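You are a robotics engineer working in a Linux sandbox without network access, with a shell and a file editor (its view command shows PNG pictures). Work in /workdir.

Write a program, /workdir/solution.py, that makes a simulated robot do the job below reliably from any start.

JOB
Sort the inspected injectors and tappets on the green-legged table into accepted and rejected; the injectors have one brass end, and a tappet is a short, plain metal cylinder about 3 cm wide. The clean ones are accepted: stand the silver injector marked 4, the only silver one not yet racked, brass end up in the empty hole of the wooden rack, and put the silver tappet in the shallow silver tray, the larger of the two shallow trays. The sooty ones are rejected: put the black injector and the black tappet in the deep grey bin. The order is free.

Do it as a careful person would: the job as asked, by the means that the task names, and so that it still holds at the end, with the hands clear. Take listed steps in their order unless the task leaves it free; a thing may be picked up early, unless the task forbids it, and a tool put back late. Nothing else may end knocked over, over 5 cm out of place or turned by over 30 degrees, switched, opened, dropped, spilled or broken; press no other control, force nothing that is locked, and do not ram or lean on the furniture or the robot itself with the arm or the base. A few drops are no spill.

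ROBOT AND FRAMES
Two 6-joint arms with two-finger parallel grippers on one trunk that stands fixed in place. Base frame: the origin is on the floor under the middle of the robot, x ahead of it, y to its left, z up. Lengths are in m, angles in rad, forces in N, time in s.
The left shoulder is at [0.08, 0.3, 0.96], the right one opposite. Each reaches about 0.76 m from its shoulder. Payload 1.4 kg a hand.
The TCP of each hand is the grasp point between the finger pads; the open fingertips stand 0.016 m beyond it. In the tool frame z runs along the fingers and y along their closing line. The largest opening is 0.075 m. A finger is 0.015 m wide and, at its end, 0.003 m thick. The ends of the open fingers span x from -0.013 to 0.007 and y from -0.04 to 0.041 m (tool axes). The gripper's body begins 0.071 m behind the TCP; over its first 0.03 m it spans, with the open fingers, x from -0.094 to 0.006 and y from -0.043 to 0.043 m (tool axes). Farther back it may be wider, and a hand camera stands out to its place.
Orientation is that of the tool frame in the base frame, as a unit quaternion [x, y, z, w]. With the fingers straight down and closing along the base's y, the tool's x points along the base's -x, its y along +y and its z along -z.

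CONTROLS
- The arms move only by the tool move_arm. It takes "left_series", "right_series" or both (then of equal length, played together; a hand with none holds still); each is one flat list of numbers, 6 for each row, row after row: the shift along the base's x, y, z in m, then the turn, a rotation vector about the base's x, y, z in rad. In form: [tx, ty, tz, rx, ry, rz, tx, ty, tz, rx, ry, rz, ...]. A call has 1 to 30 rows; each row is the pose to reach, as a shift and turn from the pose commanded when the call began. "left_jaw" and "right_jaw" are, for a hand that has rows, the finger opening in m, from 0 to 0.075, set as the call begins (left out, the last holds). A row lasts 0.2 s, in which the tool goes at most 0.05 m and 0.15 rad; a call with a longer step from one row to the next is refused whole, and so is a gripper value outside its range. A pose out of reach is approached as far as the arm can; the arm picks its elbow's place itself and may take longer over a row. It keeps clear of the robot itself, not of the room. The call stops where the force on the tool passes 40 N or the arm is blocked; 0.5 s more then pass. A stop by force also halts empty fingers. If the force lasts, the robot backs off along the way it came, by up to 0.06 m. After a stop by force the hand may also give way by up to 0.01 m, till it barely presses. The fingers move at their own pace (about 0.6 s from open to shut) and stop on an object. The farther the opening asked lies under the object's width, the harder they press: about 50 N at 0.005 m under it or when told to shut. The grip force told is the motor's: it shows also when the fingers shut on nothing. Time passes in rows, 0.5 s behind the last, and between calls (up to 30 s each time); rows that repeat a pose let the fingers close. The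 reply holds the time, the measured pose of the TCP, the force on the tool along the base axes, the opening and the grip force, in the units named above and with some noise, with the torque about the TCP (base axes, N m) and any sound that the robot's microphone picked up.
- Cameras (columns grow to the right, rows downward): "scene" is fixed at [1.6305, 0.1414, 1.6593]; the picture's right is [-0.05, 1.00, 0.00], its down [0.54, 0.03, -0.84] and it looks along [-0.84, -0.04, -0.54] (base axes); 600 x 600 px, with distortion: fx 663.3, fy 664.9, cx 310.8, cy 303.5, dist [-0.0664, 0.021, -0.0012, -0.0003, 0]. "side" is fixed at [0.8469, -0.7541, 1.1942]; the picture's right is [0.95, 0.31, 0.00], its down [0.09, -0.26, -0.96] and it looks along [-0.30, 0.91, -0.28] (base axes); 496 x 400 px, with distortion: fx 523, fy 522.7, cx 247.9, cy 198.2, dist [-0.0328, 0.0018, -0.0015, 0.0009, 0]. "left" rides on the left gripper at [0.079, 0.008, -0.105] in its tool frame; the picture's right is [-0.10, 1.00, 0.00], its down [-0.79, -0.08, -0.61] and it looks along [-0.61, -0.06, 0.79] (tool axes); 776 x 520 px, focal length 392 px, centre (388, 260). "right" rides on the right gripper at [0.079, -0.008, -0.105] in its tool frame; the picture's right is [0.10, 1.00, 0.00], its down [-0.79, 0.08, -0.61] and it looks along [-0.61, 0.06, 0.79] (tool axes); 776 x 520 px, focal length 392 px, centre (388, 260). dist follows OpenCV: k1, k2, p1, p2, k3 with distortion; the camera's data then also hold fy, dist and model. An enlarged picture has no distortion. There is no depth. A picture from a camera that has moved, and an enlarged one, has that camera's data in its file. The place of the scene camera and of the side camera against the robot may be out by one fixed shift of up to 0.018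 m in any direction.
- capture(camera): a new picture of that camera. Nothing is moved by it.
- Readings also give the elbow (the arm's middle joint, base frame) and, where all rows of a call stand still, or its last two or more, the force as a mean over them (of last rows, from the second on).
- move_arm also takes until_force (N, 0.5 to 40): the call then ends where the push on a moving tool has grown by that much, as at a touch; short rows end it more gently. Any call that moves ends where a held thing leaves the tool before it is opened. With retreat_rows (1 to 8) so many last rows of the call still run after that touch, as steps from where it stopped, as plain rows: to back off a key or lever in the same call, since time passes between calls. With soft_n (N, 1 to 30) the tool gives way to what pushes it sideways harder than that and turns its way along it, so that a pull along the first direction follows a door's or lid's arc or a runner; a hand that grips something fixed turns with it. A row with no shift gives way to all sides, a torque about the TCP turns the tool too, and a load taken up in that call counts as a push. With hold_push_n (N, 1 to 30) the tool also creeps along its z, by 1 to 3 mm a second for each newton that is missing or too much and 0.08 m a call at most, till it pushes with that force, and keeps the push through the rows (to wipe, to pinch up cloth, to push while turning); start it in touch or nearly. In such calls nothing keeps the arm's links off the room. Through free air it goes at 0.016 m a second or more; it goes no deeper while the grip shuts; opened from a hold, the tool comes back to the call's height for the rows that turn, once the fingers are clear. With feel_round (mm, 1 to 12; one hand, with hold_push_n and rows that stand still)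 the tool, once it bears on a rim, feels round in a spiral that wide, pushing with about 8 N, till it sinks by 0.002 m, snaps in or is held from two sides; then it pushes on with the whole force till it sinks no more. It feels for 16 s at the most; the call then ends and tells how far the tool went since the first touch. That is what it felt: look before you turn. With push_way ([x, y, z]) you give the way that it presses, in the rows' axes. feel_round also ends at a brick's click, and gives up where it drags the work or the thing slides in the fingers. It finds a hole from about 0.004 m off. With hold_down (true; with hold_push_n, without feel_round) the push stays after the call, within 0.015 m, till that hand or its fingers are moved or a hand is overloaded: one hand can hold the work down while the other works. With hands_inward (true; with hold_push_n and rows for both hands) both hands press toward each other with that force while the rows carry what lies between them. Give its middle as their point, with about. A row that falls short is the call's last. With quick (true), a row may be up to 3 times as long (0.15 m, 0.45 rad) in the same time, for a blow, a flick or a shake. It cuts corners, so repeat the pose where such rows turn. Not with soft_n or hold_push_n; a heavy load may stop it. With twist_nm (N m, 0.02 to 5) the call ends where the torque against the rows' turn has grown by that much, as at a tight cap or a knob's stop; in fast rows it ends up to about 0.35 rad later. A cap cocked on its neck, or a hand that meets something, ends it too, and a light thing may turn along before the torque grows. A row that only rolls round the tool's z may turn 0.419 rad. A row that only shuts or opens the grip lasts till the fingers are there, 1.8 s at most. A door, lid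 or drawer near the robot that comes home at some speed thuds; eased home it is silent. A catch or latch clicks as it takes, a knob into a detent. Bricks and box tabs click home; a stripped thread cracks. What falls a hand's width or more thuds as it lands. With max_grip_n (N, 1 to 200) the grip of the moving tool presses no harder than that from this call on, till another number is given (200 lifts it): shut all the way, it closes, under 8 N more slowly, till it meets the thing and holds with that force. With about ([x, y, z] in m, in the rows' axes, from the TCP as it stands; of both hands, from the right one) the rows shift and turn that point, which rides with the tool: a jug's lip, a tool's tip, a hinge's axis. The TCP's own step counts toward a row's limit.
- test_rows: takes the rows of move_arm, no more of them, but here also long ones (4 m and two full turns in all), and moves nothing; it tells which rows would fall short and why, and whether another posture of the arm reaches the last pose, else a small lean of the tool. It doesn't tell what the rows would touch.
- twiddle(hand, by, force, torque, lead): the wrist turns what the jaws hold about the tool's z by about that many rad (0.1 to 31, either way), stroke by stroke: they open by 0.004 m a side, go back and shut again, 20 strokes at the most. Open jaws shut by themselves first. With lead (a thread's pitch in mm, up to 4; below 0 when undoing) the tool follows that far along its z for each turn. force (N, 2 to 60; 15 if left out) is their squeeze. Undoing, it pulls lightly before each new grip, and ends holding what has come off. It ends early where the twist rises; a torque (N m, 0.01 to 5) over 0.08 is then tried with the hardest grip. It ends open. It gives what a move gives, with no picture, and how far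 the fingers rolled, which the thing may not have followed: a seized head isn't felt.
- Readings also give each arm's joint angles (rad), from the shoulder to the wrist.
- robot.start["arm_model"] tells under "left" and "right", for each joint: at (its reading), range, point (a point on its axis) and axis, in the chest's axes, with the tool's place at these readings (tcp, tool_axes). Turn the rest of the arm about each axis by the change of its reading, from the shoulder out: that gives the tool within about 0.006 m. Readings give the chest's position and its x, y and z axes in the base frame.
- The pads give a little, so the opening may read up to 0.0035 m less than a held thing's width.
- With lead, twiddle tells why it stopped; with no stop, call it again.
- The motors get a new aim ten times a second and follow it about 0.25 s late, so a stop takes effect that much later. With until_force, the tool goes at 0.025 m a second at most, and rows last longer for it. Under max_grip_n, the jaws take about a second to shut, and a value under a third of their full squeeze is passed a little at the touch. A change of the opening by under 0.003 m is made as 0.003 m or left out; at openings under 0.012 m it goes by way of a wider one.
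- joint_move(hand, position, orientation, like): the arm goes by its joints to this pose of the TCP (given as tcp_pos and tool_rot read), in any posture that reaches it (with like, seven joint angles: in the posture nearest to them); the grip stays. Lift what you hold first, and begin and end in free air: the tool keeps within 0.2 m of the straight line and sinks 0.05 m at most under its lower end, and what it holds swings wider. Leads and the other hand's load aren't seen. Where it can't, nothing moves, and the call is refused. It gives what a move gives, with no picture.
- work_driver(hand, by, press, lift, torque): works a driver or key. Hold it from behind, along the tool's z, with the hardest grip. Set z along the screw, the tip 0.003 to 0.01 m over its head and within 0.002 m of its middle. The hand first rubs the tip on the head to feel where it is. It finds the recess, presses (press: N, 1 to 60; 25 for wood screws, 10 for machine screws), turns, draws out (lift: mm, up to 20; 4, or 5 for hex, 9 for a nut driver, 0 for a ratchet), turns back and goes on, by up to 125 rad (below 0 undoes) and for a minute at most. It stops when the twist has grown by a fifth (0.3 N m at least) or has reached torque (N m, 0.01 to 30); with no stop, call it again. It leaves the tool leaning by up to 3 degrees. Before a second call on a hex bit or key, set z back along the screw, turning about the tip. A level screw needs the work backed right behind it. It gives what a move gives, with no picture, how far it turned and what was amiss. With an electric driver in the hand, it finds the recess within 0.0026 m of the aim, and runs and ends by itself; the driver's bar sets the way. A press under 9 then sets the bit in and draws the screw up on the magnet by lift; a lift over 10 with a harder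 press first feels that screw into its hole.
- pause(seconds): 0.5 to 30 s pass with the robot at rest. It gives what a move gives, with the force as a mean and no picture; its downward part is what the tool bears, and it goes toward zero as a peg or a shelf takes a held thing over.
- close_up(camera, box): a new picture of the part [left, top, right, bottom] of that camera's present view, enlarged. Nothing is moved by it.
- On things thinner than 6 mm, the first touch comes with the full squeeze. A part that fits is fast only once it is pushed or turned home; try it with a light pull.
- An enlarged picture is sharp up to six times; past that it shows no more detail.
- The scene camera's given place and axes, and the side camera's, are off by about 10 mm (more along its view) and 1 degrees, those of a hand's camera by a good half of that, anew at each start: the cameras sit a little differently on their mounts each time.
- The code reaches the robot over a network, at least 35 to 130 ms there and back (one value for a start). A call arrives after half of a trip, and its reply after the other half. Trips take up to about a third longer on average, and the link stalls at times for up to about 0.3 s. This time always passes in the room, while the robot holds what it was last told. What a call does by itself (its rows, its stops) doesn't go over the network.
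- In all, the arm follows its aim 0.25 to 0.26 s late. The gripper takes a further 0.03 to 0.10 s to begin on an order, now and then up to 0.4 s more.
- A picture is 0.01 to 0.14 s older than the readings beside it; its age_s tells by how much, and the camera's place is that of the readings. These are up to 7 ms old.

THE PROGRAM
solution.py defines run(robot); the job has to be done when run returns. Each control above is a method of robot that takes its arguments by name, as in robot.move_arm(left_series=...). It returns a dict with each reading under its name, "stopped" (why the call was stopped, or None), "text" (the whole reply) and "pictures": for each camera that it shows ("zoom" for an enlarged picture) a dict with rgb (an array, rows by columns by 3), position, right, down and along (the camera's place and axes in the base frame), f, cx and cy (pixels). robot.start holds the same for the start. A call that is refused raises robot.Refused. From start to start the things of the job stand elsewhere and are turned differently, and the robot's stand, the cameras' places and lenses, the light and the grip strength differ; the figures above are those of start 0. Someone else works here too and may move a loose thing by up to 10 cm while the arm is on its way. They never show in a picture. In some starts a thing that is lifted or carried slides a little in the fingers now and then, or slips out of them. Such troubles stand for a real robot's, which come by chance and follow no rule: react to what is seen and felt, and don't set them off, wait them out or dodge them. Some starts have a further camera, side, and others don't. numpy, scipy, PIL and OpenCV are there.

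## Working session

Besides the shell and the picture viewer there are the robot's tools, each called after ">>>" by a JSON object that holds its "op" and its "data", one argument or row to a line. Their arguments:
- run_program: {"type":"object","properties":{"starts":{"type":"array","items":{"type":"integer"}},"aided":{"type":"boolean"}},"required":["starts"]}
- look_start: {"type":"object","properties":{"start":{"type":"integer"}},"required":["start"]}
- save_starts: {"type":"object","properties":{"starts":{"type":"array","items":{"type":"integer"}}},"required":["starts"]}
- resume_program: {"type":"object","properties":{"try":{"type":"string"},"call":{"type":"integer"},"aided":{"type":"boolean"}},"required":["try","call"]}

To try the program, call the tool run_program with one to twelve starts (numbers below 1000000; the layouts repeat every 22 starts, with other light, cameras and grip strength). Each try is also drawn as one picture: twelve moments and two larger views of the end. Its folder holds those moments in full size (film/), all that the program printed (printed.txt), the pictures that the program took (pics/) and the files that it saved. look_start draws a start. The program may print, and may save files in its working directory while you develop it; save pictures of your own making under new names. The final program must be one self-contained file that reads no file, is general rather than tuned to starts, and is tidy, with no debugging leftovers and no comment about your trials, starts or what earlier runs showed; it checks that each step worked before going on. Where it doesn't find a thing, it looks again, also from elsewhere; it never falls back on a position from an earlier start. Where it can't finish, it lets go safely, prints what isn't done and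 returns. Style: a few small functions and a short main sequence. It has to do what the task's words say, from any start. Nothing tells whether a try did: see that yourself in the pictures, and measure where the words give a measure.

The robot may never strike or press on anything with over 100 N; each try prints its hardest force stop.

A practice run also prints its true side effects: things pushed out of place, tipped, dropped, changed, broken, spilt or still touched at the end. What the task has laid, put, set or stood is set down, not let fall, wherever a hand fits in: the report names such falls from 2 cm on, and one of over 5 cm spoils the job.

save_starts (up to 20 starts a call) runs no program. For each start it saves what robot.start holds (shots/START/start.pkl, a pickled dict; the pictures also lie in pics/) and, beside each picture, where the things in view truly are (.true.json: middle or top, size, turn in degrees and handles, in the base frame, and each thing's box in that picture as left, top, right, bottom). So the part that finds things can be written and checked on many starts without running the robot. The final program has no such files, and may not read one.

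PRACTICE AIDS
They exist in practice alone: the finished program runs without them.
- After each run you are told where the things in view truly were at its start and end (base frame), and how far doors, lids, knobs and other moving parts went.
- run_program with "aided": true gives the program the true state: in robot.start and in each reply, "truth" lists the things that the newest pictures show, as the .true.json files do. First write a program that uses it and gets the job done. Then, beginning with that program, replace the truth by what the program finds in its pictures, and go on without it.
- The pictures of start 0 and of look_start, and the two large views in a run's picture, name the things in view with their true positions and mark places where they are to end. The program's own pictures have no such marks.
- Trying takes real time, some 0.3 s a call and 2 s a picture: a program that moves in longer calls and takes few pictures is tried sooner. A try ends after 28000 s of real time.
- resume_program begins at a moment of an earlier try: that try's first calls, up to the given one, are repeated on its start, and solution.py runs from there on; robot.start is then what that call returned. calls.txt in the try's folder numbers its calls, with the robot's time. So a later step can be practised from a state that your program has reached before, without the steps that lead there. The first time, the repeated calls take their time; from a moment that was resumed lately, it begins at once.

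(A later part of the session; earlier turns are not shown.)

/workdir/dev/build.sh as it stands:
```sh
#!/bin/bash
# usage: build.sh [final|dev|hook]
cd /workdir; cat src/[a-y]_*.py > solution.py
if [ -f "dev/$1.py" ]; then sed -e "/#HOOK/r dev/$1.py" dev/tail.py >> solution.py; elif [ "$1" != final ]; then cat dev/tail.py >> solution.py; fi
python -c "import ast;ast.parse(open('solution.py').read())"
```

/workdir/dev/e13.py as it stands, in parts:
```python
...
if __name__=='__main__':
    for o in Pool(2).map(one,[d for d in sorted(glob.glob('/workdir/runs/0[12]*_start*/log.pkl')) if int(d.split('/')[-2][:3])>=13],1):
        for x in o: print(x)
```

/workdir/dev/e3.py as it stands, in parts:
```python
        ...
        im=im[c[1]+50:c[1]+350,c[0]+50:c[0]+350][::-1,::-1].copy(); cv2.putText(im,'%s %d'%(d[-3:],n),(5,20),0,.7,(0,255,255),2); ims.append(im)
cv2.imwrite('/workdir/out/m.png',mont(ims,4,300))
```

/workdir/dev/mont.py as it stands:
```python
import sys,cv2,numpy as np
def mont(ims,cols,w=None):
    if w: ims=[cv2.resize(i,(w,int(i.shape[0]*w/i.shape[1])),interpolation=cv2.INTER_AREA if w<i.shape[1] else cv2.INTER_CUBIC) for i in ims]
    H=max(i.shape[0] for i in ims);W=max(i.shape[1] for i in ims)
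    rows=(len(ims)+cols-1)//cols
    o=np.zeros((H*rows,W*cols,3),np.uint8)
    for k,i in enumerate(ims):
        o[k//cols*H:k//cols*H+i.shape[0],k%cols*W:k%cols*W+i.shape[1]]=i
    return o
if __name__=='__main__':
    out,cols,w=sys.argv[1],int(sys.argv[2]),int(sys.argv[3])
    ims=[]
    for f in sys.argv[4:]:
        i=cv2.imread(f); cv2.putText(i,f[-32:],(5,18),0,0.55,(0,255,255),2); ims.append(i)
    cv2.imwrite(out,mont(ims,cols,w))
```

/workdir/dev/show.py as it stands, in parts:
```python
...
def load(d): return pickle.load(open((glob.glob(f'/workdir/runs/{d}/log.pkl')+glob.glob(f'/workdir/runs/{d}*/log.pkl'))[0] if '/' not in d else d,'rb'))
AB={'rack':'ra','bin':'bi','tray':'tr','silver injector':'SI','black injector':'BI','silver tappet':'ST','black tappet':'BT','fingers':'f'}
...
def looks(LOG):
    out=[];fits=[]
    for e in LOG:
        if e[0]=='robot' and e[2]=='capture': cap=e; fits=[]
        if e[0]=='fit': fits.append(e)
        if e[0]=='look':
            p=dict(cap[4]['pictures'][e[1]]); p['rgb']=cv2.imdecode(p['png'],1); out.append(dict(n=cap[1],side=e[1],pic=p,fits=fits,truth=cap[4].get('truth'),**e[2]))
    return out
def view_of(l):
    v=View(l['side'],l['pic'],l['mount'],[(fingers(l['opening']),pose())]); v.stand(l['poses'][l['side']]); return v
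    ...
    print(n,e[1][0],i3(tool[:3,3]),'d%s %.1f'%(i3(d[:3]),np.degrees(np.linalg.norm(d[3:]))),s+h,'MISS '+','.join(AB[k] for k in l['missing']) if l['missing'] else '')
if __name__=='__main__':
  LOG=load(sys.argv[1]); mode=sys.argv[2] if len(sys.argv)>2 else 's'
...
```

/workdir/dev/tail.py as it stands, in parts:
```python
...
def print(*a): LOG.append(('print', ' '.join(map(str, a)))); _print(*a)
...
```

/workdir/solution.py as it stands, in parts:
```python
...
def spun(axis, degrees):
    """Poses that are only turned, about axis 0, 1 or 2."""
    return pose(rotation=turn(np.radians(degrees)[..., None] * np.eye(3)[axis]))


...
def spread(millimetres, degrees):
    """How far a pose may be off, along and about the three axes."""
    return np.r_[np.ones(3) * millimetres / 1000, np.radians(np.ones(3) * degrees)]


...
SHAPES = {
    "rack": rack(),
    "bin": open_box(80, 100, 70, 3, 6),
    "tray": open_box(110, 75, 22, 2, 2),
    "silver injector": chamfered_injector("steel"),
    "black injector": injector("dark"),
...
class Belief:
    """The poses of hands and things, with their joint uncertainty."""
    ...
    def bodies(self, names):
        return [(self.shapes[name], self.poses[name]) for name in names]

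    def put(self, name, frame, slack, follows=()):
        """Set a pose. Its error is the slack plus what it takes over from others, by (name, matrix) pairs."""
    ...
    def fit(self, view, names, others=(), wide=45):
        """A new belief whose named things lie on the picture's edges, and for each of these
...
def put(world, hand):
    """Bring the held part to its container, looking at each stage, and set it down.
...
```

>>> {"op": "run_program", "data": {
  "starts": [320,321,322,323,324,325,326,327,328,329,330]
}}

```text
start 320: the program ran to its end; ended at 415 s after 146 calls; force stops 0; side effects: none; picture: runs/028_start320/film.png
truly, at the start (base frame, m): diesel injector middle [0.595, -0.051, 0.902], turned 40.0 degrees; injector rack fourth hole top [0.69, -0.017, 0.855], turned -90.0 degrees; bucket tappet middle [0.542, 0.24, 0.862], turned 92.0 degrees; tappet tray middle [0.72, 0.28, 0.861], turned -90.0 degrees; sooty injector middle [0.547, -0.161, 0.864], turned -75.0 degrees; parts bin middle [0.715, -0.15, 0.885], turned -180.0 degrees; sooty tappet middle [0.563, -0.38, 0.862], turned 122.0 degrees; diesel injector middle [0.69, 0.127, 0.908], turned 180.0 degrees; diesel injector middle [0.69, 0.079, 0.908], turned -180.0 degrees; injector rack middle [0.69, 0.055, 0.875], turned -90.0 degrees; diesel injector middle [0.69, 0.031, 0.908], turned -180.0 degrees
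truly, at the end (base frame, m): diesel injector middle [0.69, -0.018, 0.908], turned 31.0 degrees; injector rack fourth hole top [0.69, -0.017, 0.855], turned -90.0 degrees; bucket tappet middle [0.71, 0.278, 0.865], turned 98.0 degrees; tappet tray middle [0.72, 0.28, 0.861], turned -90.0 degrees; sooty injector middle [0.703, -0.182, 0.867], turned 6.0 degrees; parts bin middle [0.715, -0.15, 0.885], turned 180.0 degrees; sooty tappet middle [0.719, -0.119, 0.865], turned 146.0 degrees; diesel injector middle [0.69, 0.127, 0.908], turned -180.0 degrees; diesel injector middle [0.69, 0.079, 0.908], turned -180.0 degrees; diesel injector middle [0.69, 0.031, 0.908], turned -180.0 degrees; injector rack middle [0.69, 0.055, 0.875], turned -90.0 degrees; m-ten bolt middle [0.83, 0.17, 0.868], turned -90.0 degrees; m-ten bolt middle [0.83, 0.125, 0.868], turned -90.0 degrees; spanner middle [0.84, -0.082, 0.853], turned -78.0 degrees
the black tappet is not where it was
the silver injector is in the rack
the black injector is in the bin
the black tappet is in the bin
the silver tappet is in the tray

start 321: the program ran to its end; ended at 349 s after 129 calls; force stops 0; side effects: none; picture: runs/028_start321/film.png
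truly, at the start (base frame, m): diesel injector middle [0.54, -0.071, 0.902], turned 57.0 degrees; injector rack fourth hole top [0.69, -0.067, 0.855], turned -90.0 degrees; bucket tappet middle [0.645, 0.157, 0.862], turned -10.0 degrees; tappet tray middle [0.604, 0.322, 0.861], turned 31.0 degrees; sooty injector middle [0.557, -0.164, 0.864], turned -69.0 degrees; parts bin middle [0.715, -0.2, 0.885], turned -180.0 degrees; sooty tappet middle [0.526, -0.395, 0.862], turned -99.0 degrees; diesel injector middle [0.69, 0.077, 0.908], turned 180.0 degrees; diesel injector middle [0.69, 0.029, 0.908], turned -180.0 degrees; diesel injector middle [0.69, -0.019, 0.908], turned -180.0 degrees; injector rack middle [0.69, 0.005, 0.875], turned -90.0 degrees
truly, at the end (base frame, m): diesel injector middle [0.688, -0.068, 0.908], turned 38.0 degrees; injector rack fourth hole top [0.69, -0.067, 0.855], turned -90.0 degrees; bucket tappet middle [0.609, 0.323, 0.865], turned 1.0 degrees; tappet tray middle [0.604, 0.322, 0.861], turned 31.0 degrees; sooty injector middle [0.708, -0.208, 0.867], turned -2.0 degrees; parts bin middle [0.715, -0.2, 0.885], turned -180.0 degrees; sooty tappet middle [0.699, -0.159, 0.865], turned -83.0 degrees; diesel injector middle [0.69, 0.077, 0.908], turned 180.0 degrees; diesel injector middle [0.69, 0.029, 0.908], turned 180.0 degrees; diesel injector middle [0.69, -0.019, 0.908], turned 180.0 degrees; injector rack middle [0.69, 0.005, 0.875], turned -90.0 degrees; m-ten bolt middle [0.83, 0.12, 0.868], turned -90.0 degrees
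the silver injector is in the rack
the black injector is in the bin
the black tappet is in the bin
the silver tappet is in the tray

start 322: the program ran to its end; ended at 624 s after 207 calls; force stops 0; side effects: none; picture: runs/028_start322/film.png
truly, at the start (base frame, m): diesel injector middle [0.582, -0.031, 0.902], turned -14.0 degrees; injector rack fourth hole top [0.69, -0.017, 0.855], turned -90.0 degrees; bucket tappet middle [0.507, 0.305, 0.862], turned -82.0 degrees; tappet tray middle [0.72, 0.28, 0.861], turned -90.0 degrees; sooty injector middle [0.548, -0.173, 0.864], turned -14.0 degrees; parts bin middle [0.715, -0.15, 0.885], turned -180.0 degrees; sooty tappet middle [0.61, -0.314, 0.862], turned 156.0 degrees; diesel injector middle [0.69, 0.127, 0.908], turned 180.0 degrees; diesel injector middle [0.69, 0.079, 0.908], turned -180.0 degrees; injector rack middle [0.69, 0.055, 0.875], turned -90.0 degrees; diesel injector middle [0.69, 0.031, 0.908], turned -180.0 degrees
truly, at the end (base frame, m): diesel injector middle [0.69, -0.017, 0.908], turned -32.0 degrees; injector rack fourth hole top [0.69, -0.017, 0.855], turned -90.0 degrees; bucket tappet middle [0.704, 0.305, 0.865], turned -97.0 degrees; tappet tray middle [0.72, 0.28, 0.861], turned -90.0 degrees; sooty injector middle [0.717, -0.174, 0.867], turned 8.0 degrees; parts bin middle [0.715, -0.15, 0.885], turned -180.0 degrees; sooty tappet middle [0.716, -0.11, 0.865], turned 119.0 degrees; diesel injector middle [0.69, 0.127, 0.908], turned 180.0 degrees; diesel injector middle [0.69, 0.079, 0.908], turned 180.0 degrees; diesel injector middle [0.69, 0.031, 0.908], turned 180.0 degrees; injector rack middle [0.69, 0.055, 0.875], turned -90.0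 degrees; m-ten bolt middle [0.83, 0.17, 0.868], turned -90.0 degrees; m-ten bolt middle [0.83, 0.125, 0.868], turned -90.0 degrees
the silver injector is in the rack
the black injector is in the bin
NOT SURE: the black tappet was set down in the bin but cannot be seen there
the silver tappet is in the tray

start 323: the program ran to its end; ended at 1052 s after 222 calls; force stops 0; side effects: none; picture: runs/028_start323/film.png
truly, at the start (base frame, m): diesel injector middle [0.547, -0.063, 0.902], turned -88.0 degrees; injector rack fourth hole top [0.69, -0.067, 0.855], turned -90.0 degrees; bucket tappet middle [0.608, 0.073, 0.862], turned 1.0 degrees; tappet tray middle [0.644, 0.309, 0.861], turned -97.0 degrees; sooty injector middle [0.537, -0.148, 0.864], turned -131.0 degrees; parts bin middle [0.715, -0.2, 0.885], turned -180.0 degrees; sooty tappet middle [0.565, -0.369, 0.862], turned 25.0 degrees; diesel injector middle [0.69, 0.077, 0.908], turned 180.0 degrees; diesel injector middle [0.69, 0.029, 0.908], turned -180.0 degrees; diesel injector middle [0.69, -0.019, 0.908], turned -180.0 degrees; injector rack middle [0.69, 0.005, 0.875], turned -90.0 degrees
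truly, at the end (base frame, m): diesel injector middle [0.69, -0.067, 0.908], turned -116.0 degrees; injector rack fourth hole top [0.69, -0.067, 0.855], turned -90.0 degrees; bucket tappet middle [0.643, 0.307, 0.865], turned 15.0 degrees; tappet tray middle [0.644, 0.309, 0.861], turned -97.0 degrees; sooty injector middle [0.712, -0.218, 0.867], turned -180.0 degrees; parts bin middle [0.715, -0.2, 0.885], turned 180.0 degrees; sooty tappet middle [0.731, -0.138, 0.865], turned 42.0 degrees; diesel injector middle [0.69, 0.077, 0.908], turned 180.0 degrees; diesel injector middle [0.69, 0.029, 0.908], turned 180.0 degrees; diesel injector middle [0.69, -0.019, 0.908], turned 180.0 degrees; injector rack middle [0.69, 0.005, 0.875], turned -90.0 degrees; m-ten bolt middle [0.83, 0.12, 0.868], turned -90.0 degrees; m-ten bolt middle [0.83, 0.075, 0.868], turned -90.0 degrees
the silver injector is in the rack
NOT SURE: the black injector was set down in the bin but cannot be seen there
the black tappet is in the bin
the silver tappet is in the tray

start 324: the program ran to its end; ended at 390 s after 141 calls; force stops 0; side effects: none; picture: runs/028_start324/film.png
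truly, at the start (base frame, m): diesel injector middle [0.509, -0.044, 0.902], turned -126.0 degrees; injector rack fourth hole top [0.69, -0.017, 0.855], turned -90.0 degrees; bucket tappet middle [0.605, 0.18, 0.862], turned 86.0 degrees; tappet tray middle [0.661, 0.375, 0.861], turned 69.0 degrees; sooty injector middle [0.538, -0.149, 0.864], turned -58.0 degrees; parts bin middle [0.715, -0.15, 0.885], turned -180.0 degrees; sooty tappet middle [0.559, -0.341, 0.862], turned -176.0 degrees; diesel injector middle [0.69, 0.127, 0.908], turned 180.0 degrees; diesel injector middle [0.69, 0.079, 0.908], turned -180.0 degrees; injector rack middle [0.69, 0.055, 0.875], turned -90.0 degrees; diesel injector middle [0.69, 0.031, 0.908], turned -180.0 degrees
truly, at the end (base frame, m): diesel injector middle [0.689, -0.017, 0.908], turned -155.0 degrees; injector rack fourth hole top [0.69, -0.017, 0.855], turned -90.0 degrees; bucket tappet middle [0.653, 0.366, 0.865], turned 71.0 degrees; tappet tray middle [0.661, 0.375, 0.861], turned 69.0 degrees; sooty injector middle [0.709, -0.162, 0.866], turned 1.0 degrees; parts bin middle [0.715, -0.15, 0.885], turned 180.0 degrees; sooty tappet middle [0.715, -0.101, 0.865], turned -172.0 degrees; diesel injector middle [0.69, 0.127, 0.908], turned 180.0 degrees; diesel injector middle [0.69, 0.079, 0.908], turned 180.0 degrees; diesel injector middle [0.69, 0.031, 0.908], turned 180.0 degrees; injector rack middle [0.69, 0.055, 0.875], turned -90.0 degrees; m-ten bolt middle [0.83, 0.17, 0.868], turned -90.0 degrees; m-ten bolt middle [0.83, 0.125, 0.868], turned -90.0 degrees
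the black tappet is not where it was
the silver injector is in the rack
the black injector is in the bin
the black tappet is in the bin
the silver tappet is in the tray

start 325: the program ran to its end; ended at 361 s after 130 calls; force stops 0; side effects: none; picture: runs/028_start325/film.png
truly, at the start (base frame, m): diesel injector middle [0.597, -0.084, 0.902], turned 98.0 degrees; injector rack fourth hole top [0.69, -0.067, 0.855], turned -90.0 degrees; bucket tappet middle [0.591, 0.048, 0.862], turned -8.0 degrees; tappet tray middle [0.625, 0.335, 0.861], turned -136.0 degrees; sooty injector middle [0.545, -0.068, 0.864], turned 83.0 degrees; parts bin middle [0.715, -0.2, 0.885], turned -180.0 degrees; sooty tappet middle [0.536, -0.388, 0.862], turned 2.0 degrees; diesel injector middle [0.69, 0.077, 0.908], turned 180.0 degrees; diesel injector middle [0.69, 0.029, 0.908], turned -180.0 degrees; diesel injector middle [0.69, -0.019, 0.908], turned -180.0 degrees; injector rack middle [0.69, 0.005, 0.875], turned -90.0 degrees
truly, at the end (base frame, m): diesel injector middle [0.688, -0.068, 0.908], turned 97.0 degrees; injector rack fourth hole top [0.69, -0.067, 0.855], turned -90.0 degrees; bucket tappet middle [0.62, 0.336, 0.865], turned 14.0 degrees; tappet tray middle [0.625, 0.335, 0.861], turned -136.0 degrees; sooty injector middle [0.704, -0.23, 0.866], turned 12.0 degrees; parts bin middle [0.715, -0.2, 0.885], turned -180.0 degrees; sooty tappet middle [0.729, -0.169, 0.865], turned 2.0 degrees; diesel injector middle [0.69, 0.077, 0.908], turned 180.0 degrees; diesel injector middle [0.69, 0.029, 0.908], turned 180.0 degrees; diesel injector middle [0.69, -0.019, 0.908], turned 180.0 degrees; injector rack middle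 [0.69, 0.005, 0.875], turned -90.0 degrees; m-ten bolt middle [0.83, 0.12, 0.868], turned -90.0 degrees; m-ten bolt middle [0.83, 0.075, 0.868], turned -90.0 degrees
the silver injector is in the rack
the black injector is in the bin
the black tappet is in the bin
the silver tappet is in the tray

start 326: the program ran to its end; ended at 379 s after 129 calls; force stops 0; side effects: none; picture: runs/028_start326/film.png
truly, at the start (base frame, m): diesel injector middle [0.55, -0.126, 0.902], turned -44.0 degrees; injector rack fourth hole top [0.69, -0.067, 0.855], turned -90.0 degrees; bucket tappet middle [0.576, 0.281, 0.862], turned -88.0 degrees; tappet tray middle [0.72, 0.23, 0.861], turned -90.0 degrees; sooty injector middle [0.554, -0.183, 0.864], turned 11.0 degrees; parts bin middle [0.715, -0.2, 0.885], turned -180.0 degrees; sooty tappet middle [0.599, -0.408, 0.862], turned 152.0 degrees; diesel injector middle [0.69, 0.077, 0.908], turned 180.0 degrees; diesel injector middle [0.69, 0.029, 0.908], turned -180.0 degrees; diesel injector middle [0.69, -0.019, 0.908], turned -180.0 degrees; injector rack middle [0.69, 0.005, 0.875], turned -90.0 degrees
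truly, at the end (base frame, m): diesel injector middle [0.69, -0.069, 0.908], turned -57.0 degrees; injector rack fourth hole top [0.69, -0.067, 0.855], turned -90.0 degrees; bucket tappet middle [0.698, 0.22, 0.865], turned -84.0 degrees; tappet tray middle [0.72, 0.23, 0.861], turned -90.0 degrees; sooty injector middle [0.707, -0.209, 0.866], turned -2.0 degrees; parts bin middle [0.715, -0.2, 0.885], turned -180.0 degrees; sooty tappet middle [0.718, -0.162, 0.865], turned 166.0 degrees; diesel injector middle [0.69, 0.077, 0.908], turned -180.0 degrees; diesel injector middle [0.69, 0.029, 0.908], turned -180.0 degrees; diesel injector middle [0.69, -0.019, 0.908], turned -180.0 degrees; injector rack middle [0.69, 0.005, 0.875], turned -90.0 degrees; m-ten bolt middle [0.83, 0.12, 0.868], turned -90.0 degrees
the silver injector is in the rack
the black injector is in the bin
the black tappet is in the bin
the silver tappet is in the tray

start 327: the program ran to its end; ended at 614 s after 168 calls; force stops 0; side effects: none; picture: runs/028_start327/film.png
truly, at the start (base frame, m): diesel injector middle [0.642, -0.096, 0.902], turned 47.0 degrees; injector rack fourth hole top [0.74, -0.067, 0.855], turned -90.0 degrees; bucket tappet middle [0.659, 0.257, 0.862], turned 147.0 degrees; tappet tray middle [0.77, 0.23, 0.861], turned -90.0 degrees; sooty injector middle [0.592, -0.245, 0.864], turned -169.0 degrees; parts bin middle [0.765, -0.2, 0.885], turned -180.0 degrees; sooty tappet middle [0.627, -0.348, 0.862], turned 155.0 degrees; diesel injector middle [0.74, 0.077, 0.908], turned 180.0 degrees; diesel injector middle [0.74, 0.029, 0.908], turned -180.0 degrees; diesel injector middle [0.74, -0.019, 0.908], turned -180.0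 degrees
truly, at the end (base frame, m): diesel injector middle [0.74, -0.068, 0.908], turned 36.0 degrees; injector rack fourth hole top [0.74, -0.067, 0.855], turned -90.0 degrees; bucket tappet middle [0.731, 0.271, 0.865], turned 144.0 degrees; tappet tray middle [0.77, 0.23, 0.861], turned -90.0 degrees; sooty injector middle [0.783, -0.163, 0.865], turned -176.0 degrees; parts bin middle [0.765, -0.2, 0.885], turned 180.0 degrees; sooty tappet middle [0.816, -0.22, 0.869], turned 90.0 degrees; diesel injector middle [0.74, 0.077, 0.908], turned 180.0 degrees; diesel injector middle [0.74, -0.019, 0.908], turned -180.0 degrees; diesel injector middle [0.74, 0.029, 0.908], turned -180.0 degrees; injector rack middle [0.74, 0.005, 0.875], turned -90.0 degrees
the silver injector is in the rack
the black injector is in the bin
the black tappet is in the bin
the silver tappet is in the tray

start 328: the program ran to its end; ended at 499 s after 157 calls; force stops 0; side effects: none; picture: runs/028_start328/film.png
truly, at the start (base frame, m): diesel injector middle [0.51, -0.106, 0.902], turned -46.0 degrees; injector rack fourth hole top [0.69, -0.017, 0.855], turned -90.0 degrees; bucket tappet middle [0.626, 0.127, 0.862], turned 83.0 degrees; tappet tray middle [0.695, 0.34, 0.861], turned -84.0 degrees; sooty injector middle [0.58, -0.176, 0.864], turned -106.0 degrees; parts bin middle [0.715, -0.15, 0.885], turned -180.0 degrees; sooty tappet middle [0.566, -0.336, 0.862], turned 62.0 degrees; diesel injector middle [0.69, 0.127, 0.908], turned 180.0 degrees; diesel injector middle [0.69, 0.079, 0.908], turned -180.0 degrees; injector rack middle [0.69, 0.055, 0.875], turned -90.0 degrees; diesel injector middle [0.69, 0.031, 0.908], turned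 -180.0 degrees
truly, at the end (base frame, m): diesel injector middle [0.688, -0.018, 0.908], turned -71.0 degrees; injector rack fourth hole top [0.69, -0.017, 0.855], turned -90.0 degrees; bucket tappet middle [0.693, 0.334, 0.865], turned 106.0 degrees; tappet tray middle [0.695, 0.34, 0.861], turned -84.0 degrees; sooty injector middle [0.73, -0.165, 0.867], turned 175.0 degrees; parts bin middle [0.715, -0.15, 0.885], turned 180.0 degrees; sooty tappet middle [0.728, -0.099, 0.865], turned 79.0 degrees; diesel injector middle [0.69, 0.127, 0.908], turned 180.0 degrees; diesel injector middle [0.69, 0.079, 0.908], turned 180.0 degrees; diesel injector middle [0.69, 0.031, 0.908], turned 180.0 degrees; injector rack middle [0.69, 0.055, 0.875], turned -90.0 degrees; m-ten bolt middle [0.83, 0.17, 0.868], turned -90.0 degrees; m-ten bolt middle [0.83, 0.125, 0.868], turned -90.0 degrees
the silver injector is in the rack
the black injector is in the bin
the black tappet is in the bin
the silver tappet is in the tray

start 329: the program ran to its end; ended at 361 s after 128 calls; force stops 0; side effects: none; picture: runs/028_start329/film.png
truly, at the start (base frame, m): diesel injector middle [0.546, -0.073, 0.902], turned 5.0 degrees; injector rack fourth hole top [0.69, -0.067, 0.855], turned -90.0 degrees; bucket tappet middle [0.564, 0.243, 0.862], turned -121.0 degrees; tappet tray middle [0.72, 0.23, 0.861], turned -90.0 degrees; sooty injector middle [0.585, -0.207, 0.864], turned -63.0 degrees; parts bin middle [0.715, -0.2, 0.885], turned -180.0 degrees; sooty tappet middle [0.659, -0.401, 0.862], turned -16.0 degrees; diesel injector middle [0.69, 0.077, 0.908], turned 180.0 degrees; diesel injector middle [0.69, 0.029, 0.908], turned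 -180.0 degrees; diesel injector middle [0.69, -0.019, 0.908], turned -180.0 degrees; injector rack middle [0.69, 0.005, 0.875], turned -90.0 degrees
truly, at the end (base frame, m): diesel injector middle [0.688, -0.068, 0.908], turned -16.0 degrees; injector rack fourth hole top [0.69, -0.067, 0.855], turned -90.0 degrees; bucket tappet middle [0.69, 0.232, 0.865], turned -114.0 degrees; tappet tray middle [0.72, 0.23, 0.861], turned -90.0 degrees; sooty injector middle [0.708, -0.211, 0.867], turned 9.0 degrees; parts bin middle [0.715, -0.2, 0.885], turned -180.0 degrees; sooty tappet middle [0.718, -0.154, 0.865], turned 19.0 degrees; diesel injector middle [0.69, 0.077, 0.908], turned 180.0 degrees; diesel injector middle [0.69, 0.029, 0.908], turned 180.0 degrees; diesel injector middle [0.69, -0.019, 0.908], turned 180.0 degrees; injector rack middle [0.69, 0.005, 0.875], turned -90.0 degrees
the silver injector is in the rack
the black injector is in the bin
the black tappet is in the bin
the silver tappet is in the tray

start 330: the program ran to its end; ended at 378 s after 130 calls; force stops 0; side effects: none; picture: runs/028_start330/film.png
truly, at the start (base frame, m): diesel injector middle [0.53, -0.097, 0.902], turned -2.0 degrees; injector rack fourth hole top [0.69, -0.017, 0.855], turned -90.0 degrees; bucket tappet middle [0.616, 0.189, 0.862], turned -135.0 degrees; tappet tray middle [0.654, 0.36, 0.861], turned -141.0 degrees; sooty injector middle [0.527, -0.181, 0.864], turned 61.0 degrees; parts bin middle [0.715, -0.15, 0.885], turned -180.0 degrees; sooty tappet middle [0.633, -0.292, 0.862], turned -170.0 degrees; diesel injector middle [0.69, 0.127, 0.908], turned 180.0 degrees; diesel injector middle [0.69, 0.079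, 0.908], turned -180.0 degrees; injector rack middle [0.69, 0.055, 0.875], turned -90.0 degrees; diesel injector middle [0.69, 0.031, 0.908], turned -180.0 degrees
truly, at the end (base frame, m): diesel injector middle [0.689, -0.017, 0.908], turned -20.0 degrees; injector rack fourth hole top [0.69, -0.017, 0.855], turned -90.0 degrees; bucket tappet middle [0.647, 0.364, 0.865], turned -70.0 degrees; tappet tray middle [0.654, 0.36, 0.861], turned -141.0 degrees; sooty injector middle [0.706, -0.16, 0.867], turned -2.0 degrees; parts bin middle [0.715, -0.15, 0.885], turned 180.0 degrees; sooty tappet middle [0.723, -0.107, 0.865], turned 154.0 degrees; diesel injector middle [0.69, 0.127, 0.908], turned 180.0 degrees; diesel injector middle [0.69, 0.079, 0.908], turned 180.0 degrees; diesel injector middle [0.69, 0.031, 0.908], turned 180.0 degrees; injector rack middle [0.69, 0.055, 0.875], turned -90.0 degrees
the silver injector is in the rack
the black injector is in the bin
the black tappet is in the bin
the silver tappet is in the tray
```

```bash
cd /workdir; for s in 322 323 327; do echo $s; ls runs/028_start$s/pics | grep png | tr '\n' ' ' | sed 's/_right.png/r/g;s/_left.png/l/g'; echo; grep -n jaw runs/028_start$s/calls.txt | head -3; done; sed -n 1,4p runs/028_start322/calls.txt
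```

```text
322
000l 000r 000_scene.png 000_side.png 004r 008l 011r 012l 015r 018l 024r 026r 029r 031r 037r 041r 045r 047r 049r 060r 063r 079r 084r 087r 090r 092r 099r 102r 105r 114r 119r 121r 123r 126r 131r 134r 137r 143r 146r 148r 152r 153l 154r 155l 158r 160l 161r 162l 165r 167l 168r 169l 171r 174l 175r 176l 178r 180l 181r 183l 186l 189l 191l 193l 197l 200l 203l 209l 210r 214l 215r 216l 218r 220l 221r 222l 225r 227l 228r 229l 231r 234l 235r 236l 238r 240l 241r 242l 
323
000l 000r 000_scene.png 000_side.png 004r 008l 011r 013l 016r 021r 024r 026r 029r 035r 039r 042r 046r 051r 067r 071r 074r 076r 078r 084r 088r 090r 102r 105r 107r 111r 112l 114r 115l 118r 121l 122r 123l 126r 129l 130r 131l 134r 136l 137r 139l 142r 144l 145r 146l 150r 153r 155r 157r 161r 165r 168r 174r 178r 179l 180r 181l 184r 186l 187r 188l 191r 193l 194r 195l 198r 200l 201r 202l 205r 207l 208r 209l 213l 215l 217l 219l 223l 226l 228l 233l 234r 238l 239r 240l 242r 244l 245r 247l 249r 251l 252r 253l 256r 258l 259r 260l 262r 265l 266r 267l 
327
000l 000r 000_scene.png 000_side.png 004r 008l 012r 015r 017r 020r 026r 031r 034r 037r 040r 054r 061l 064l 067l 069l 074l 078l 080l 089l 096r 099r 101r 103r 108r 112r 114r 124r 126r 129r 133r 134l 136r 137l 140r 143l 144r 145l 148r 151l 152r 153l 156r 158l 159r 161l 163r 166l 167r 168l 172r 174r 176r 178r 183r 186r 188r 196r 198r 200r 204r 
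1 4.1 s move_arm
2 8.1 s move_arm
3 8.3 s capture
4 41.5 s move_arm
```

View /workdir/runs/028_start327/film.png

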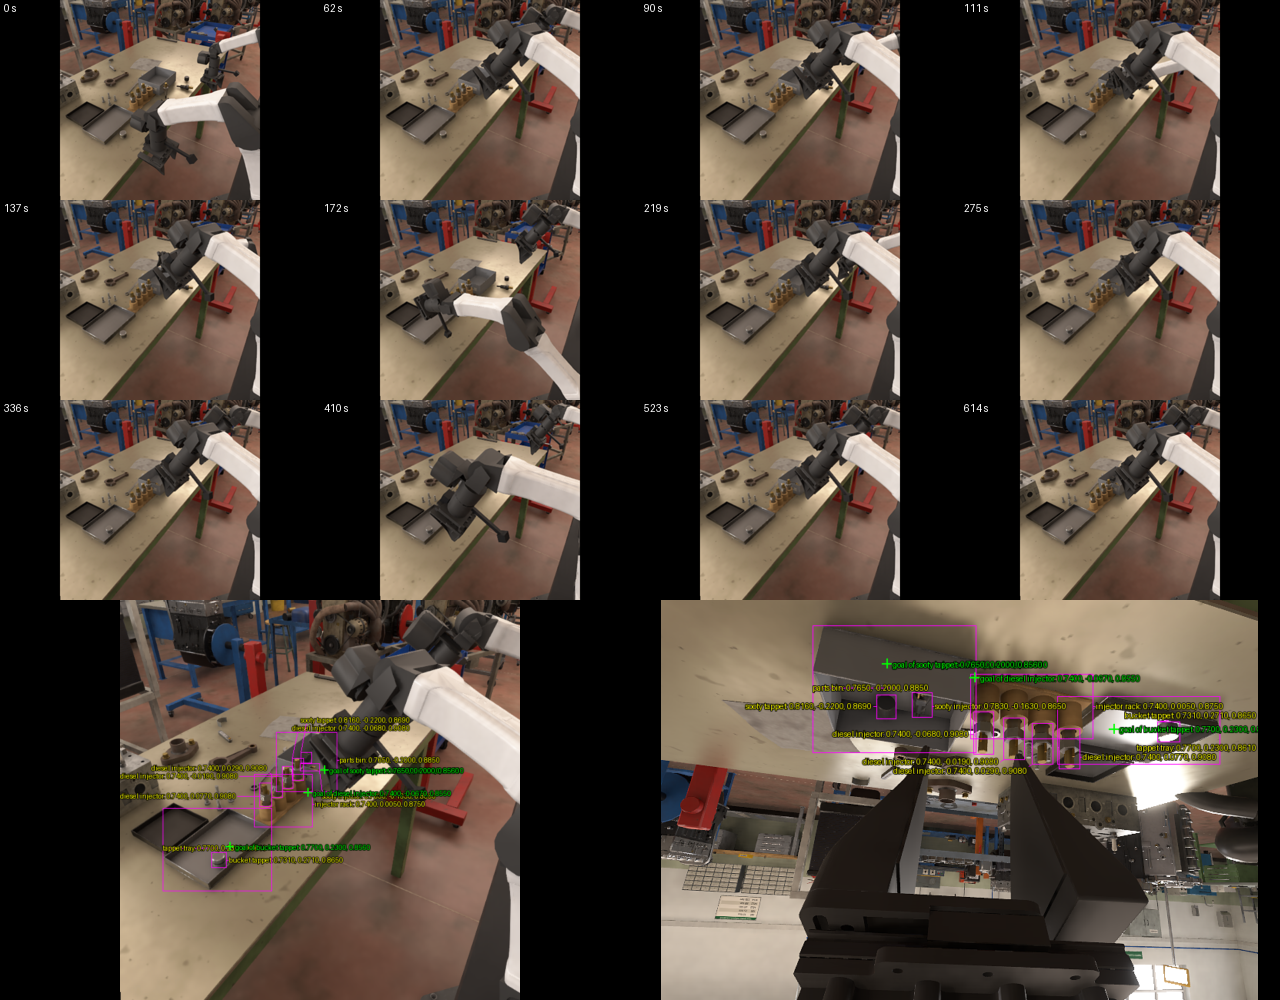

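```bash
cd /workdir/dev && python - <<'E'
from lib import *
ims=[]
for s,ns in ((322,(143,146,148)),(323,(102,105,107)),(327,(124,126,129))):
    for n in ns:
        im=cv2.imread(f'/workdir/runs/028_start{s}/pics/{n:03d}_right.png')[:375]; im=(255*(im/255)**.7).astype(np.uint8); cv2.putText(im,f'{s} {n}',(5,20),0,.7,(0,255,255),2); ims.append(im)
cv2.imwrite('/workdir/out/m.png',mont(ims,3,560))
E
```

```text
(no output)
```

View /workdir/out/m.png

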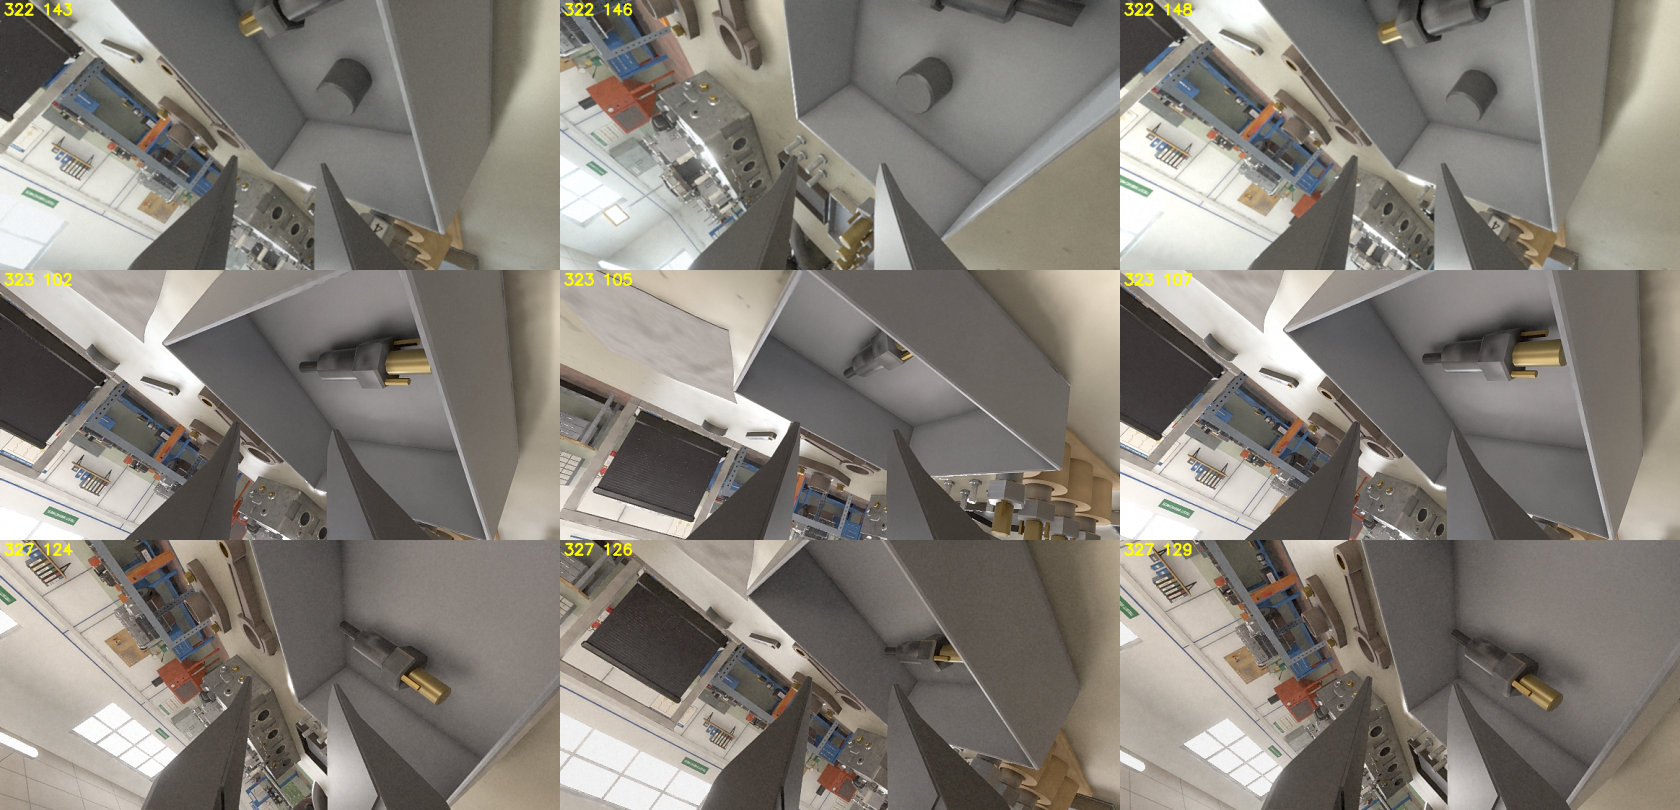

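```bash
cd /workdir && dev/build.sh dev
```

```text
(no output)
```

>>> {"op": "run_program", "data": {
  "starts": [322,323,327]
}}

```text
start 322: the program ran to its end; ended at 374 s after 139 calls; force stops 0; side effects: none; picture: runs/029_start322/film.png
truly, at the start (base frame, m): diesel injector middle [0.582, -0.031, 0.902], turned -14.0 degrees; injector rack fourth hole top [0.69, -0.017, 0.855], turned -90.0 degrees; bucket tappet middle [0.507, 0.305, 0.862], turned -82.0 degrees; tappet tray middle [0.72, 0.28, 0.861], turned -90.0 degrees; sooty injector middle [0.548, -0.173, 0.864], turned -14.0 degrees; parts bin middle [0.715, -0.15, 0.885], turned -180.0 degrees; sooty tappet middle [0.61, -0.314, 0.862], turned 156.0 degrees; diesel injector middle [0.69, 0.127, 0.908], turned 180.0 degrees; diesel injector middle [0.69, 0.079, 0.908], turned -180.0 degrees; injector rack middle [0.69, 0.055, 0.875], turned -90.0 degrees; diesel injector middle [0.69, 0.031, 0.908], turned -180.0 degrees
truly, at the end (base frame, m): diesel injector middle [0.689, -0.018, 0.908], turned -56.0 degrees; injector rack fourth hole top [0.69, -0.017, 0.855], turned -90.0 degrees; bucket tappet middle [0.708, 0.288, 0.865], turned -85.0 degrees; tappet tray middle [0.72, 0.28, 0.861], turned -90.0 degrees; sooty injector middle [0.708, -0.165, 0.866], turned 2.0 degrees; parts bin middle [0.715, -0.15, 0.885], turned -180.0 degrees; sooty tappet middle [0.717, -0.106, 0.865], turned 167.0 degrees; diesel injector middle [0.69, 0.127, 0.908], turned 180.0 degrees; diesel injector middle [0.69, 0.079, 0.908], turned 180.0 degrees; diesel injector middle [0.69, 0.031, 0.908], turned 180.0 degrees; injector rack middle [0.69, 0.055, 0.875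], turned -90.0 degrees; m-ten bolt middle [0.83, 0.17, 0.868], turned -90.0 degrees; m-ten bolt middle [0.83, 0.125, 0.868], turned -90.0 degrees
the silver injector is in the rack
the black injector is in the bin
the black tappet is in the bin
the silver tappet is in the tray

start 323: the program ran to its end; ended at 413 s after 164 calls; force stops 0; side effects: none; picture: runs/029_start323/film.png
truly, at the start (base frame, m): diesel injector middle [0.547, -0.063, 0.902], turned -88.0 degrees; injector rack fourth hole top [0.69, -0.067, 0.855], turned -90.0 degrees; bucket tappet middle [0.608, 0.073, 0.862], turned 1.0 degrees; tappet tray middle [0.644, 0.309, 0.861], turned -97.0 degrees; sooty injector middle [0.537, -0.148, 0.864], turned -131.0 degrees; parts bin middle [0.715, -0.2, 0.885], turned -180.0 degrees; sooty tappet middle [0.565, -0.369, 0.862], turned 25.0 degrees; diesel injector middle [0.69, 0.077, 0.908], turned 180.0 degrees; diesel injector middle [0.69, 0.029, 0.908], turned -180.0 degrees; diesel injector middle [0.69, -0.019, 0.908], turned -180.0 degrees; injector rack middle [0.69, 0.005, 0.875], turned -90.0 degrees
truly, at the end (base frame, m): diesel injector middle [0.688, -0.067, 0.909], turned -117.0 degrees; injector rack fourth hole top [0.69, -0.067, 0.855], turned -90.0 degrees; bucket tappet middle [0.642, 0.31, 0.865], turned 30.0 degrees; tappet tray middle [0.644, 0.309, 0.861], turned -97.0 degrees; sooty injector middle [0.72, -0.178, 0.867], turned 180.0 degrees; parts bin middle [0.715, -0.2, 0.885], turned -180.0 degrees; sooty tappet middle [0.693, -0.231, 0.865], turned 3.0 degrees; diesel injector middle [0.69, 0.077, 0.908], turned 180.0 degrees; diesel injector middle [0.69, 0.029, 0.908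], turned 180.0 degrees; diesel injector middle [0.69, -0.019, 0.908], turned 180.0 degrees; injector rack middle [0.69, 0.005, 0.875], turned -90.0 degrees; m-ten bolt middle [0.83, 0.12, 0.868], turned -90.0 degrees
the black tappet slipped out of the fingers
the black tappet has slid in the fingers
the black tappet has slid in the fingers
the silver injector is in the rack
the black injector is in the bin
the black tappet is in the bin
the silver tappet is in the tray

start 327: the program ran to its end; ended at 356 s after 148 calls; force stops 0; side effects: none; picture: runs/029_start327/film.png
truly, at the start (base frame, m): diesel injector middle [0.642, -0.096, 0.902], turned 47.0 degrees; injector rack fourth hole top [0.74, -0.067, 0.855], turned -90.0 degrees; bucket tappet middle [0.659, 0.257, 0.862], turned 147.0 degrees; tappet tray middle [0.77, 0.23, 0.861], turned -90.0 degrees; sooty injector middle [0.592, -0.245, 0.864], turned -169.0 degrees; parts bin middle [0.765, -0.2, 0.885], turned -180.0 degrees; sooty tappet middle [0.627, -0.348, 0.862], turned 155.0 degrees; diesel injector middle [0.74, 0.077, 0.908], turned 180.0 degrees; diesel injector middle [0.74, 0.029, 0.908], turned -180.0 degrees; diesel injector middle [0.74, -0.019, 0.908], turned -180.0 degrees
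truly, at the end (base frame, m): diesel injector middle [0.741, -0.067, 0.908], turned 33.0 degrees; injector rack fourth hole top [0.74, -0.067, 0.855], turned -90.0 degrees; bucket tappet middle [0.734, 0.255, 0.865], turned 137.0 degrees; tappet tray middle [0.77, 0.23, 0.861], turned -90.0 degrees; sooty injector middle [0.79, -0.181, 0.865], turned -174.0 degrees; parts bin middle [0.766, -0.2, 0.885], turned 180.0 degrees; sooty tappet middle [0.807, -0.235, 0.869], turned 85.0 degrees; diesel injector middle [0.74, 0.077, 0.908], turned 180.0 degrees; diesel injector middle [0.74, -0.019, 0.908], turned 180.0 degrees; diesel injector middle [0.74, 0.029, 0.908], turned 180.0 degrees; injector rack middle [0.74, 0.005, 0.875], turned -90.0 degrees
the silver injector is in the rack
the black injector is in the bin
the black tappet is in the bin
the silver tappet is in the tray
```

```bash
cd /workdir && cp dev/final_028.py solution.py; cd dev; cat > e15.py <<'E'
from show import *
from multiprocessing import Pool
def one(d):
    L=load(d); LS=looks(L); out=[]
    for a,l in zip(LS,LS[1:]):
        n=a['held']
        if n and not l['held'] and n in l['poses'] and any(n in f[2] and len(f[2])>1 for f in l['fits']):
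            v=view_of(l); sc=[f[2][n] for f in l['fits'] if n in f[2] and len(f[2])>1]
            b=Belief(SHAPES); b.poses,b.cov=dict(l['poses']),l['cov'].copy(); known=b.bodies([k for k in SHAPES if k in b.poses and k!=n])
            r=[]
            for sp in (0,20,40):
                b2=copy.copy(b); b2.put(n,l['poses'][n]@spun(2,sp),spread((10,10,3),(6,6,12))); r.append(b2.fit(v,[n],known)[1][n][0])
            out.append((d.split('/')[-2][-3:],l['n'],AB[n],sc[0][0],sc[1][0],max(r),v.grain,n in l['stowed']))
    return out
if __name__=='__main__':
    R=sum(Pool(2).map(one,[d for d in sorted(glob.glob('/workdir/runs/0[12]*_start*/log.pkl')) if int(d.split('/')[-2][:3])>=13],1),[])
    for k in ('SI','BI','BT','ST'):
        A=np.array([r[3:] for r in R if r[2]==k],float); print(k,len(A),'stowed',A[:,-1].mean(),'track',100*np.percentile(A[:,0],[0,10,25,50]),'alone',100*np.percentile(A[:,2],[0,10,25,50]),'grain',1000*np.percentile(A[:,3],[0,50,100]))
    for r in R:
        if r[3]<.3: print(r[:3],'%.2f %.2f alone %.2f grain %.3f'%r[3:7],r[7])
E
time python e15.py; python show.py 029_start327 v 95 148 | grep -E "plan_place|jaw|==" | cut -c1-120
```

```text
SI 55 stowed 0.9272727272727272 track [34.7 50.  55.7 60.6] alone [45.1 53.7 60.4 63.6] grain [22.8 35.9 54.4]
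BI 51 stowed 0.9411764705882353 track [ 7.2 18.1 23.7 35.6] alone [29.  40.7 48.9 52.3] grain [28.7 36.2 59.6]
BT 51 stowed 0.9019607843137255 track [ 7.1 21.7 35.  49.2] alone [22.8 47.6 51.  60. ] grain [28.1 37.4 56.5]
ST 51 stowed 1.0 track [47.3 50.  52.7 56.3] alone [46.1 51.3 53.6 57.4] grain [21.5 30.7 47.2]
('100', 89, 'BI') 0.21 0.21 alone 0.48 grain 0.035 True
('105', 70, 'BI') 0.21 0.30 alone 0.59 grain 0.037 True
('107', 111, 'BT') 0.25 0.27 alone 0.61 grain 0.036 True
('107', 140, 'BI') 0.07 0.08 alone 0.59 grain 0.035 True
('114', 65, 'BI') 0.25 0.24 alone 0.30 grain 0.039 True
('115', 71, 'BI') 0.19 0.04 alone 0.58 grain 0.030 True
('118', 73, 'BI') 0.30 0.31 alone 0.51 grain 0.034 True
('118', 99, 'BT') 0.21 0.13 alone 0.66 grain 0.035 True
('119', 82, 'BI') 0.23 0.19 alone 0.57 grain 0.033 True
('120', 75, 'BI') 0.19 0.21 alone 0.49 grain 0.051 True
('129', 147, 'BT') 0.07 0.09 alone 0.23 grain 0.044 False
('130', 73, 'BI') 0.18 0.16 alone 0.40 grain 0.041 False
('136', 60, 'BI') 0.25 0.22 alone 0.50 grain 0.038 True
('138', 111, 'BI') 0.26 0.24 alone 0.47 grain 0.036 True
('139', 122, 'BI') 0.23 0.11 alone 0.57 grain 0.033 True
('140', 119, 'BI') 0.18 0.18 alone 0.63 grain 0.042 True
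('212', 82, 'BI') 0.26 0.15 alone 0.59 grain 0.029 True
('232', 78, 'BI') 0.26 0.22 alone 0.54 grain 0.030 True
('290', 75, 'BI') 0.24 0.24 alone 0.61 grain 0.042 True
('290', 100, 'BT') 0.25 0.25 alone 0.57 grain 0.045 False
('297', 79, 'BI') 0.11 0.10 alone 0.29 grain 0.031 False
('299', 74, 'BI') 0.27 0.28 alone 0.41 grain 0.060 True
('305', 110, 'BI') 0.20 0.16 alone 0.60 grain 0.033 False
('310', 152, 'BT') 0.22 0.20 alone 0.40 grain 0.048 False
('312', 74, 'BI') 0.13 0.11 alone 0.56 grain 0.033 True
('312', 99, 'BT') 0.20 0.20 alone 0.58 grain 0.036 False
('323', 136, 'BT') 0.09 0.49 alone 0.49 grain 0.028 False
('327', 118, 'BI') 0.13 0.06 alone 0.40 grain 0.053 True
('327', 145, 'BT') 0.13 0.10 alone 0.56 grain 0.054 True
100   jaw 0.0 -> 0.03 55.3 
104 == put ['right']
104    plan_place r BI 12.0 (758 -227 895) 22,62,14
104    plan_place r BI 8.6 (767 -247 892) 0,61,1
111   jaw 0.04 -> 0.0401 0.0 
118    plan_place r BT 9.4 (765 -245 896) 4,62,2
118    plan_place r BT 9.4 (765 -245 896) 4,62,2
118 == pick ['right', 'black tappet']
119   jaw 0.054 -> 0.054 0.2 
131   jaw 0.0 -> 0.0291 55.1 
134 == put ['right']
134    plan_place r BT 9.7 (760 -249 897) -2,59,0
134    plan_place r BT 9.6 (764 -241 895) 2,62,2
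141   jaw 0.04 -> 0.0401 0.0 
real	2m26.884s
user	3m59.148s
sys	0m23.556s
```

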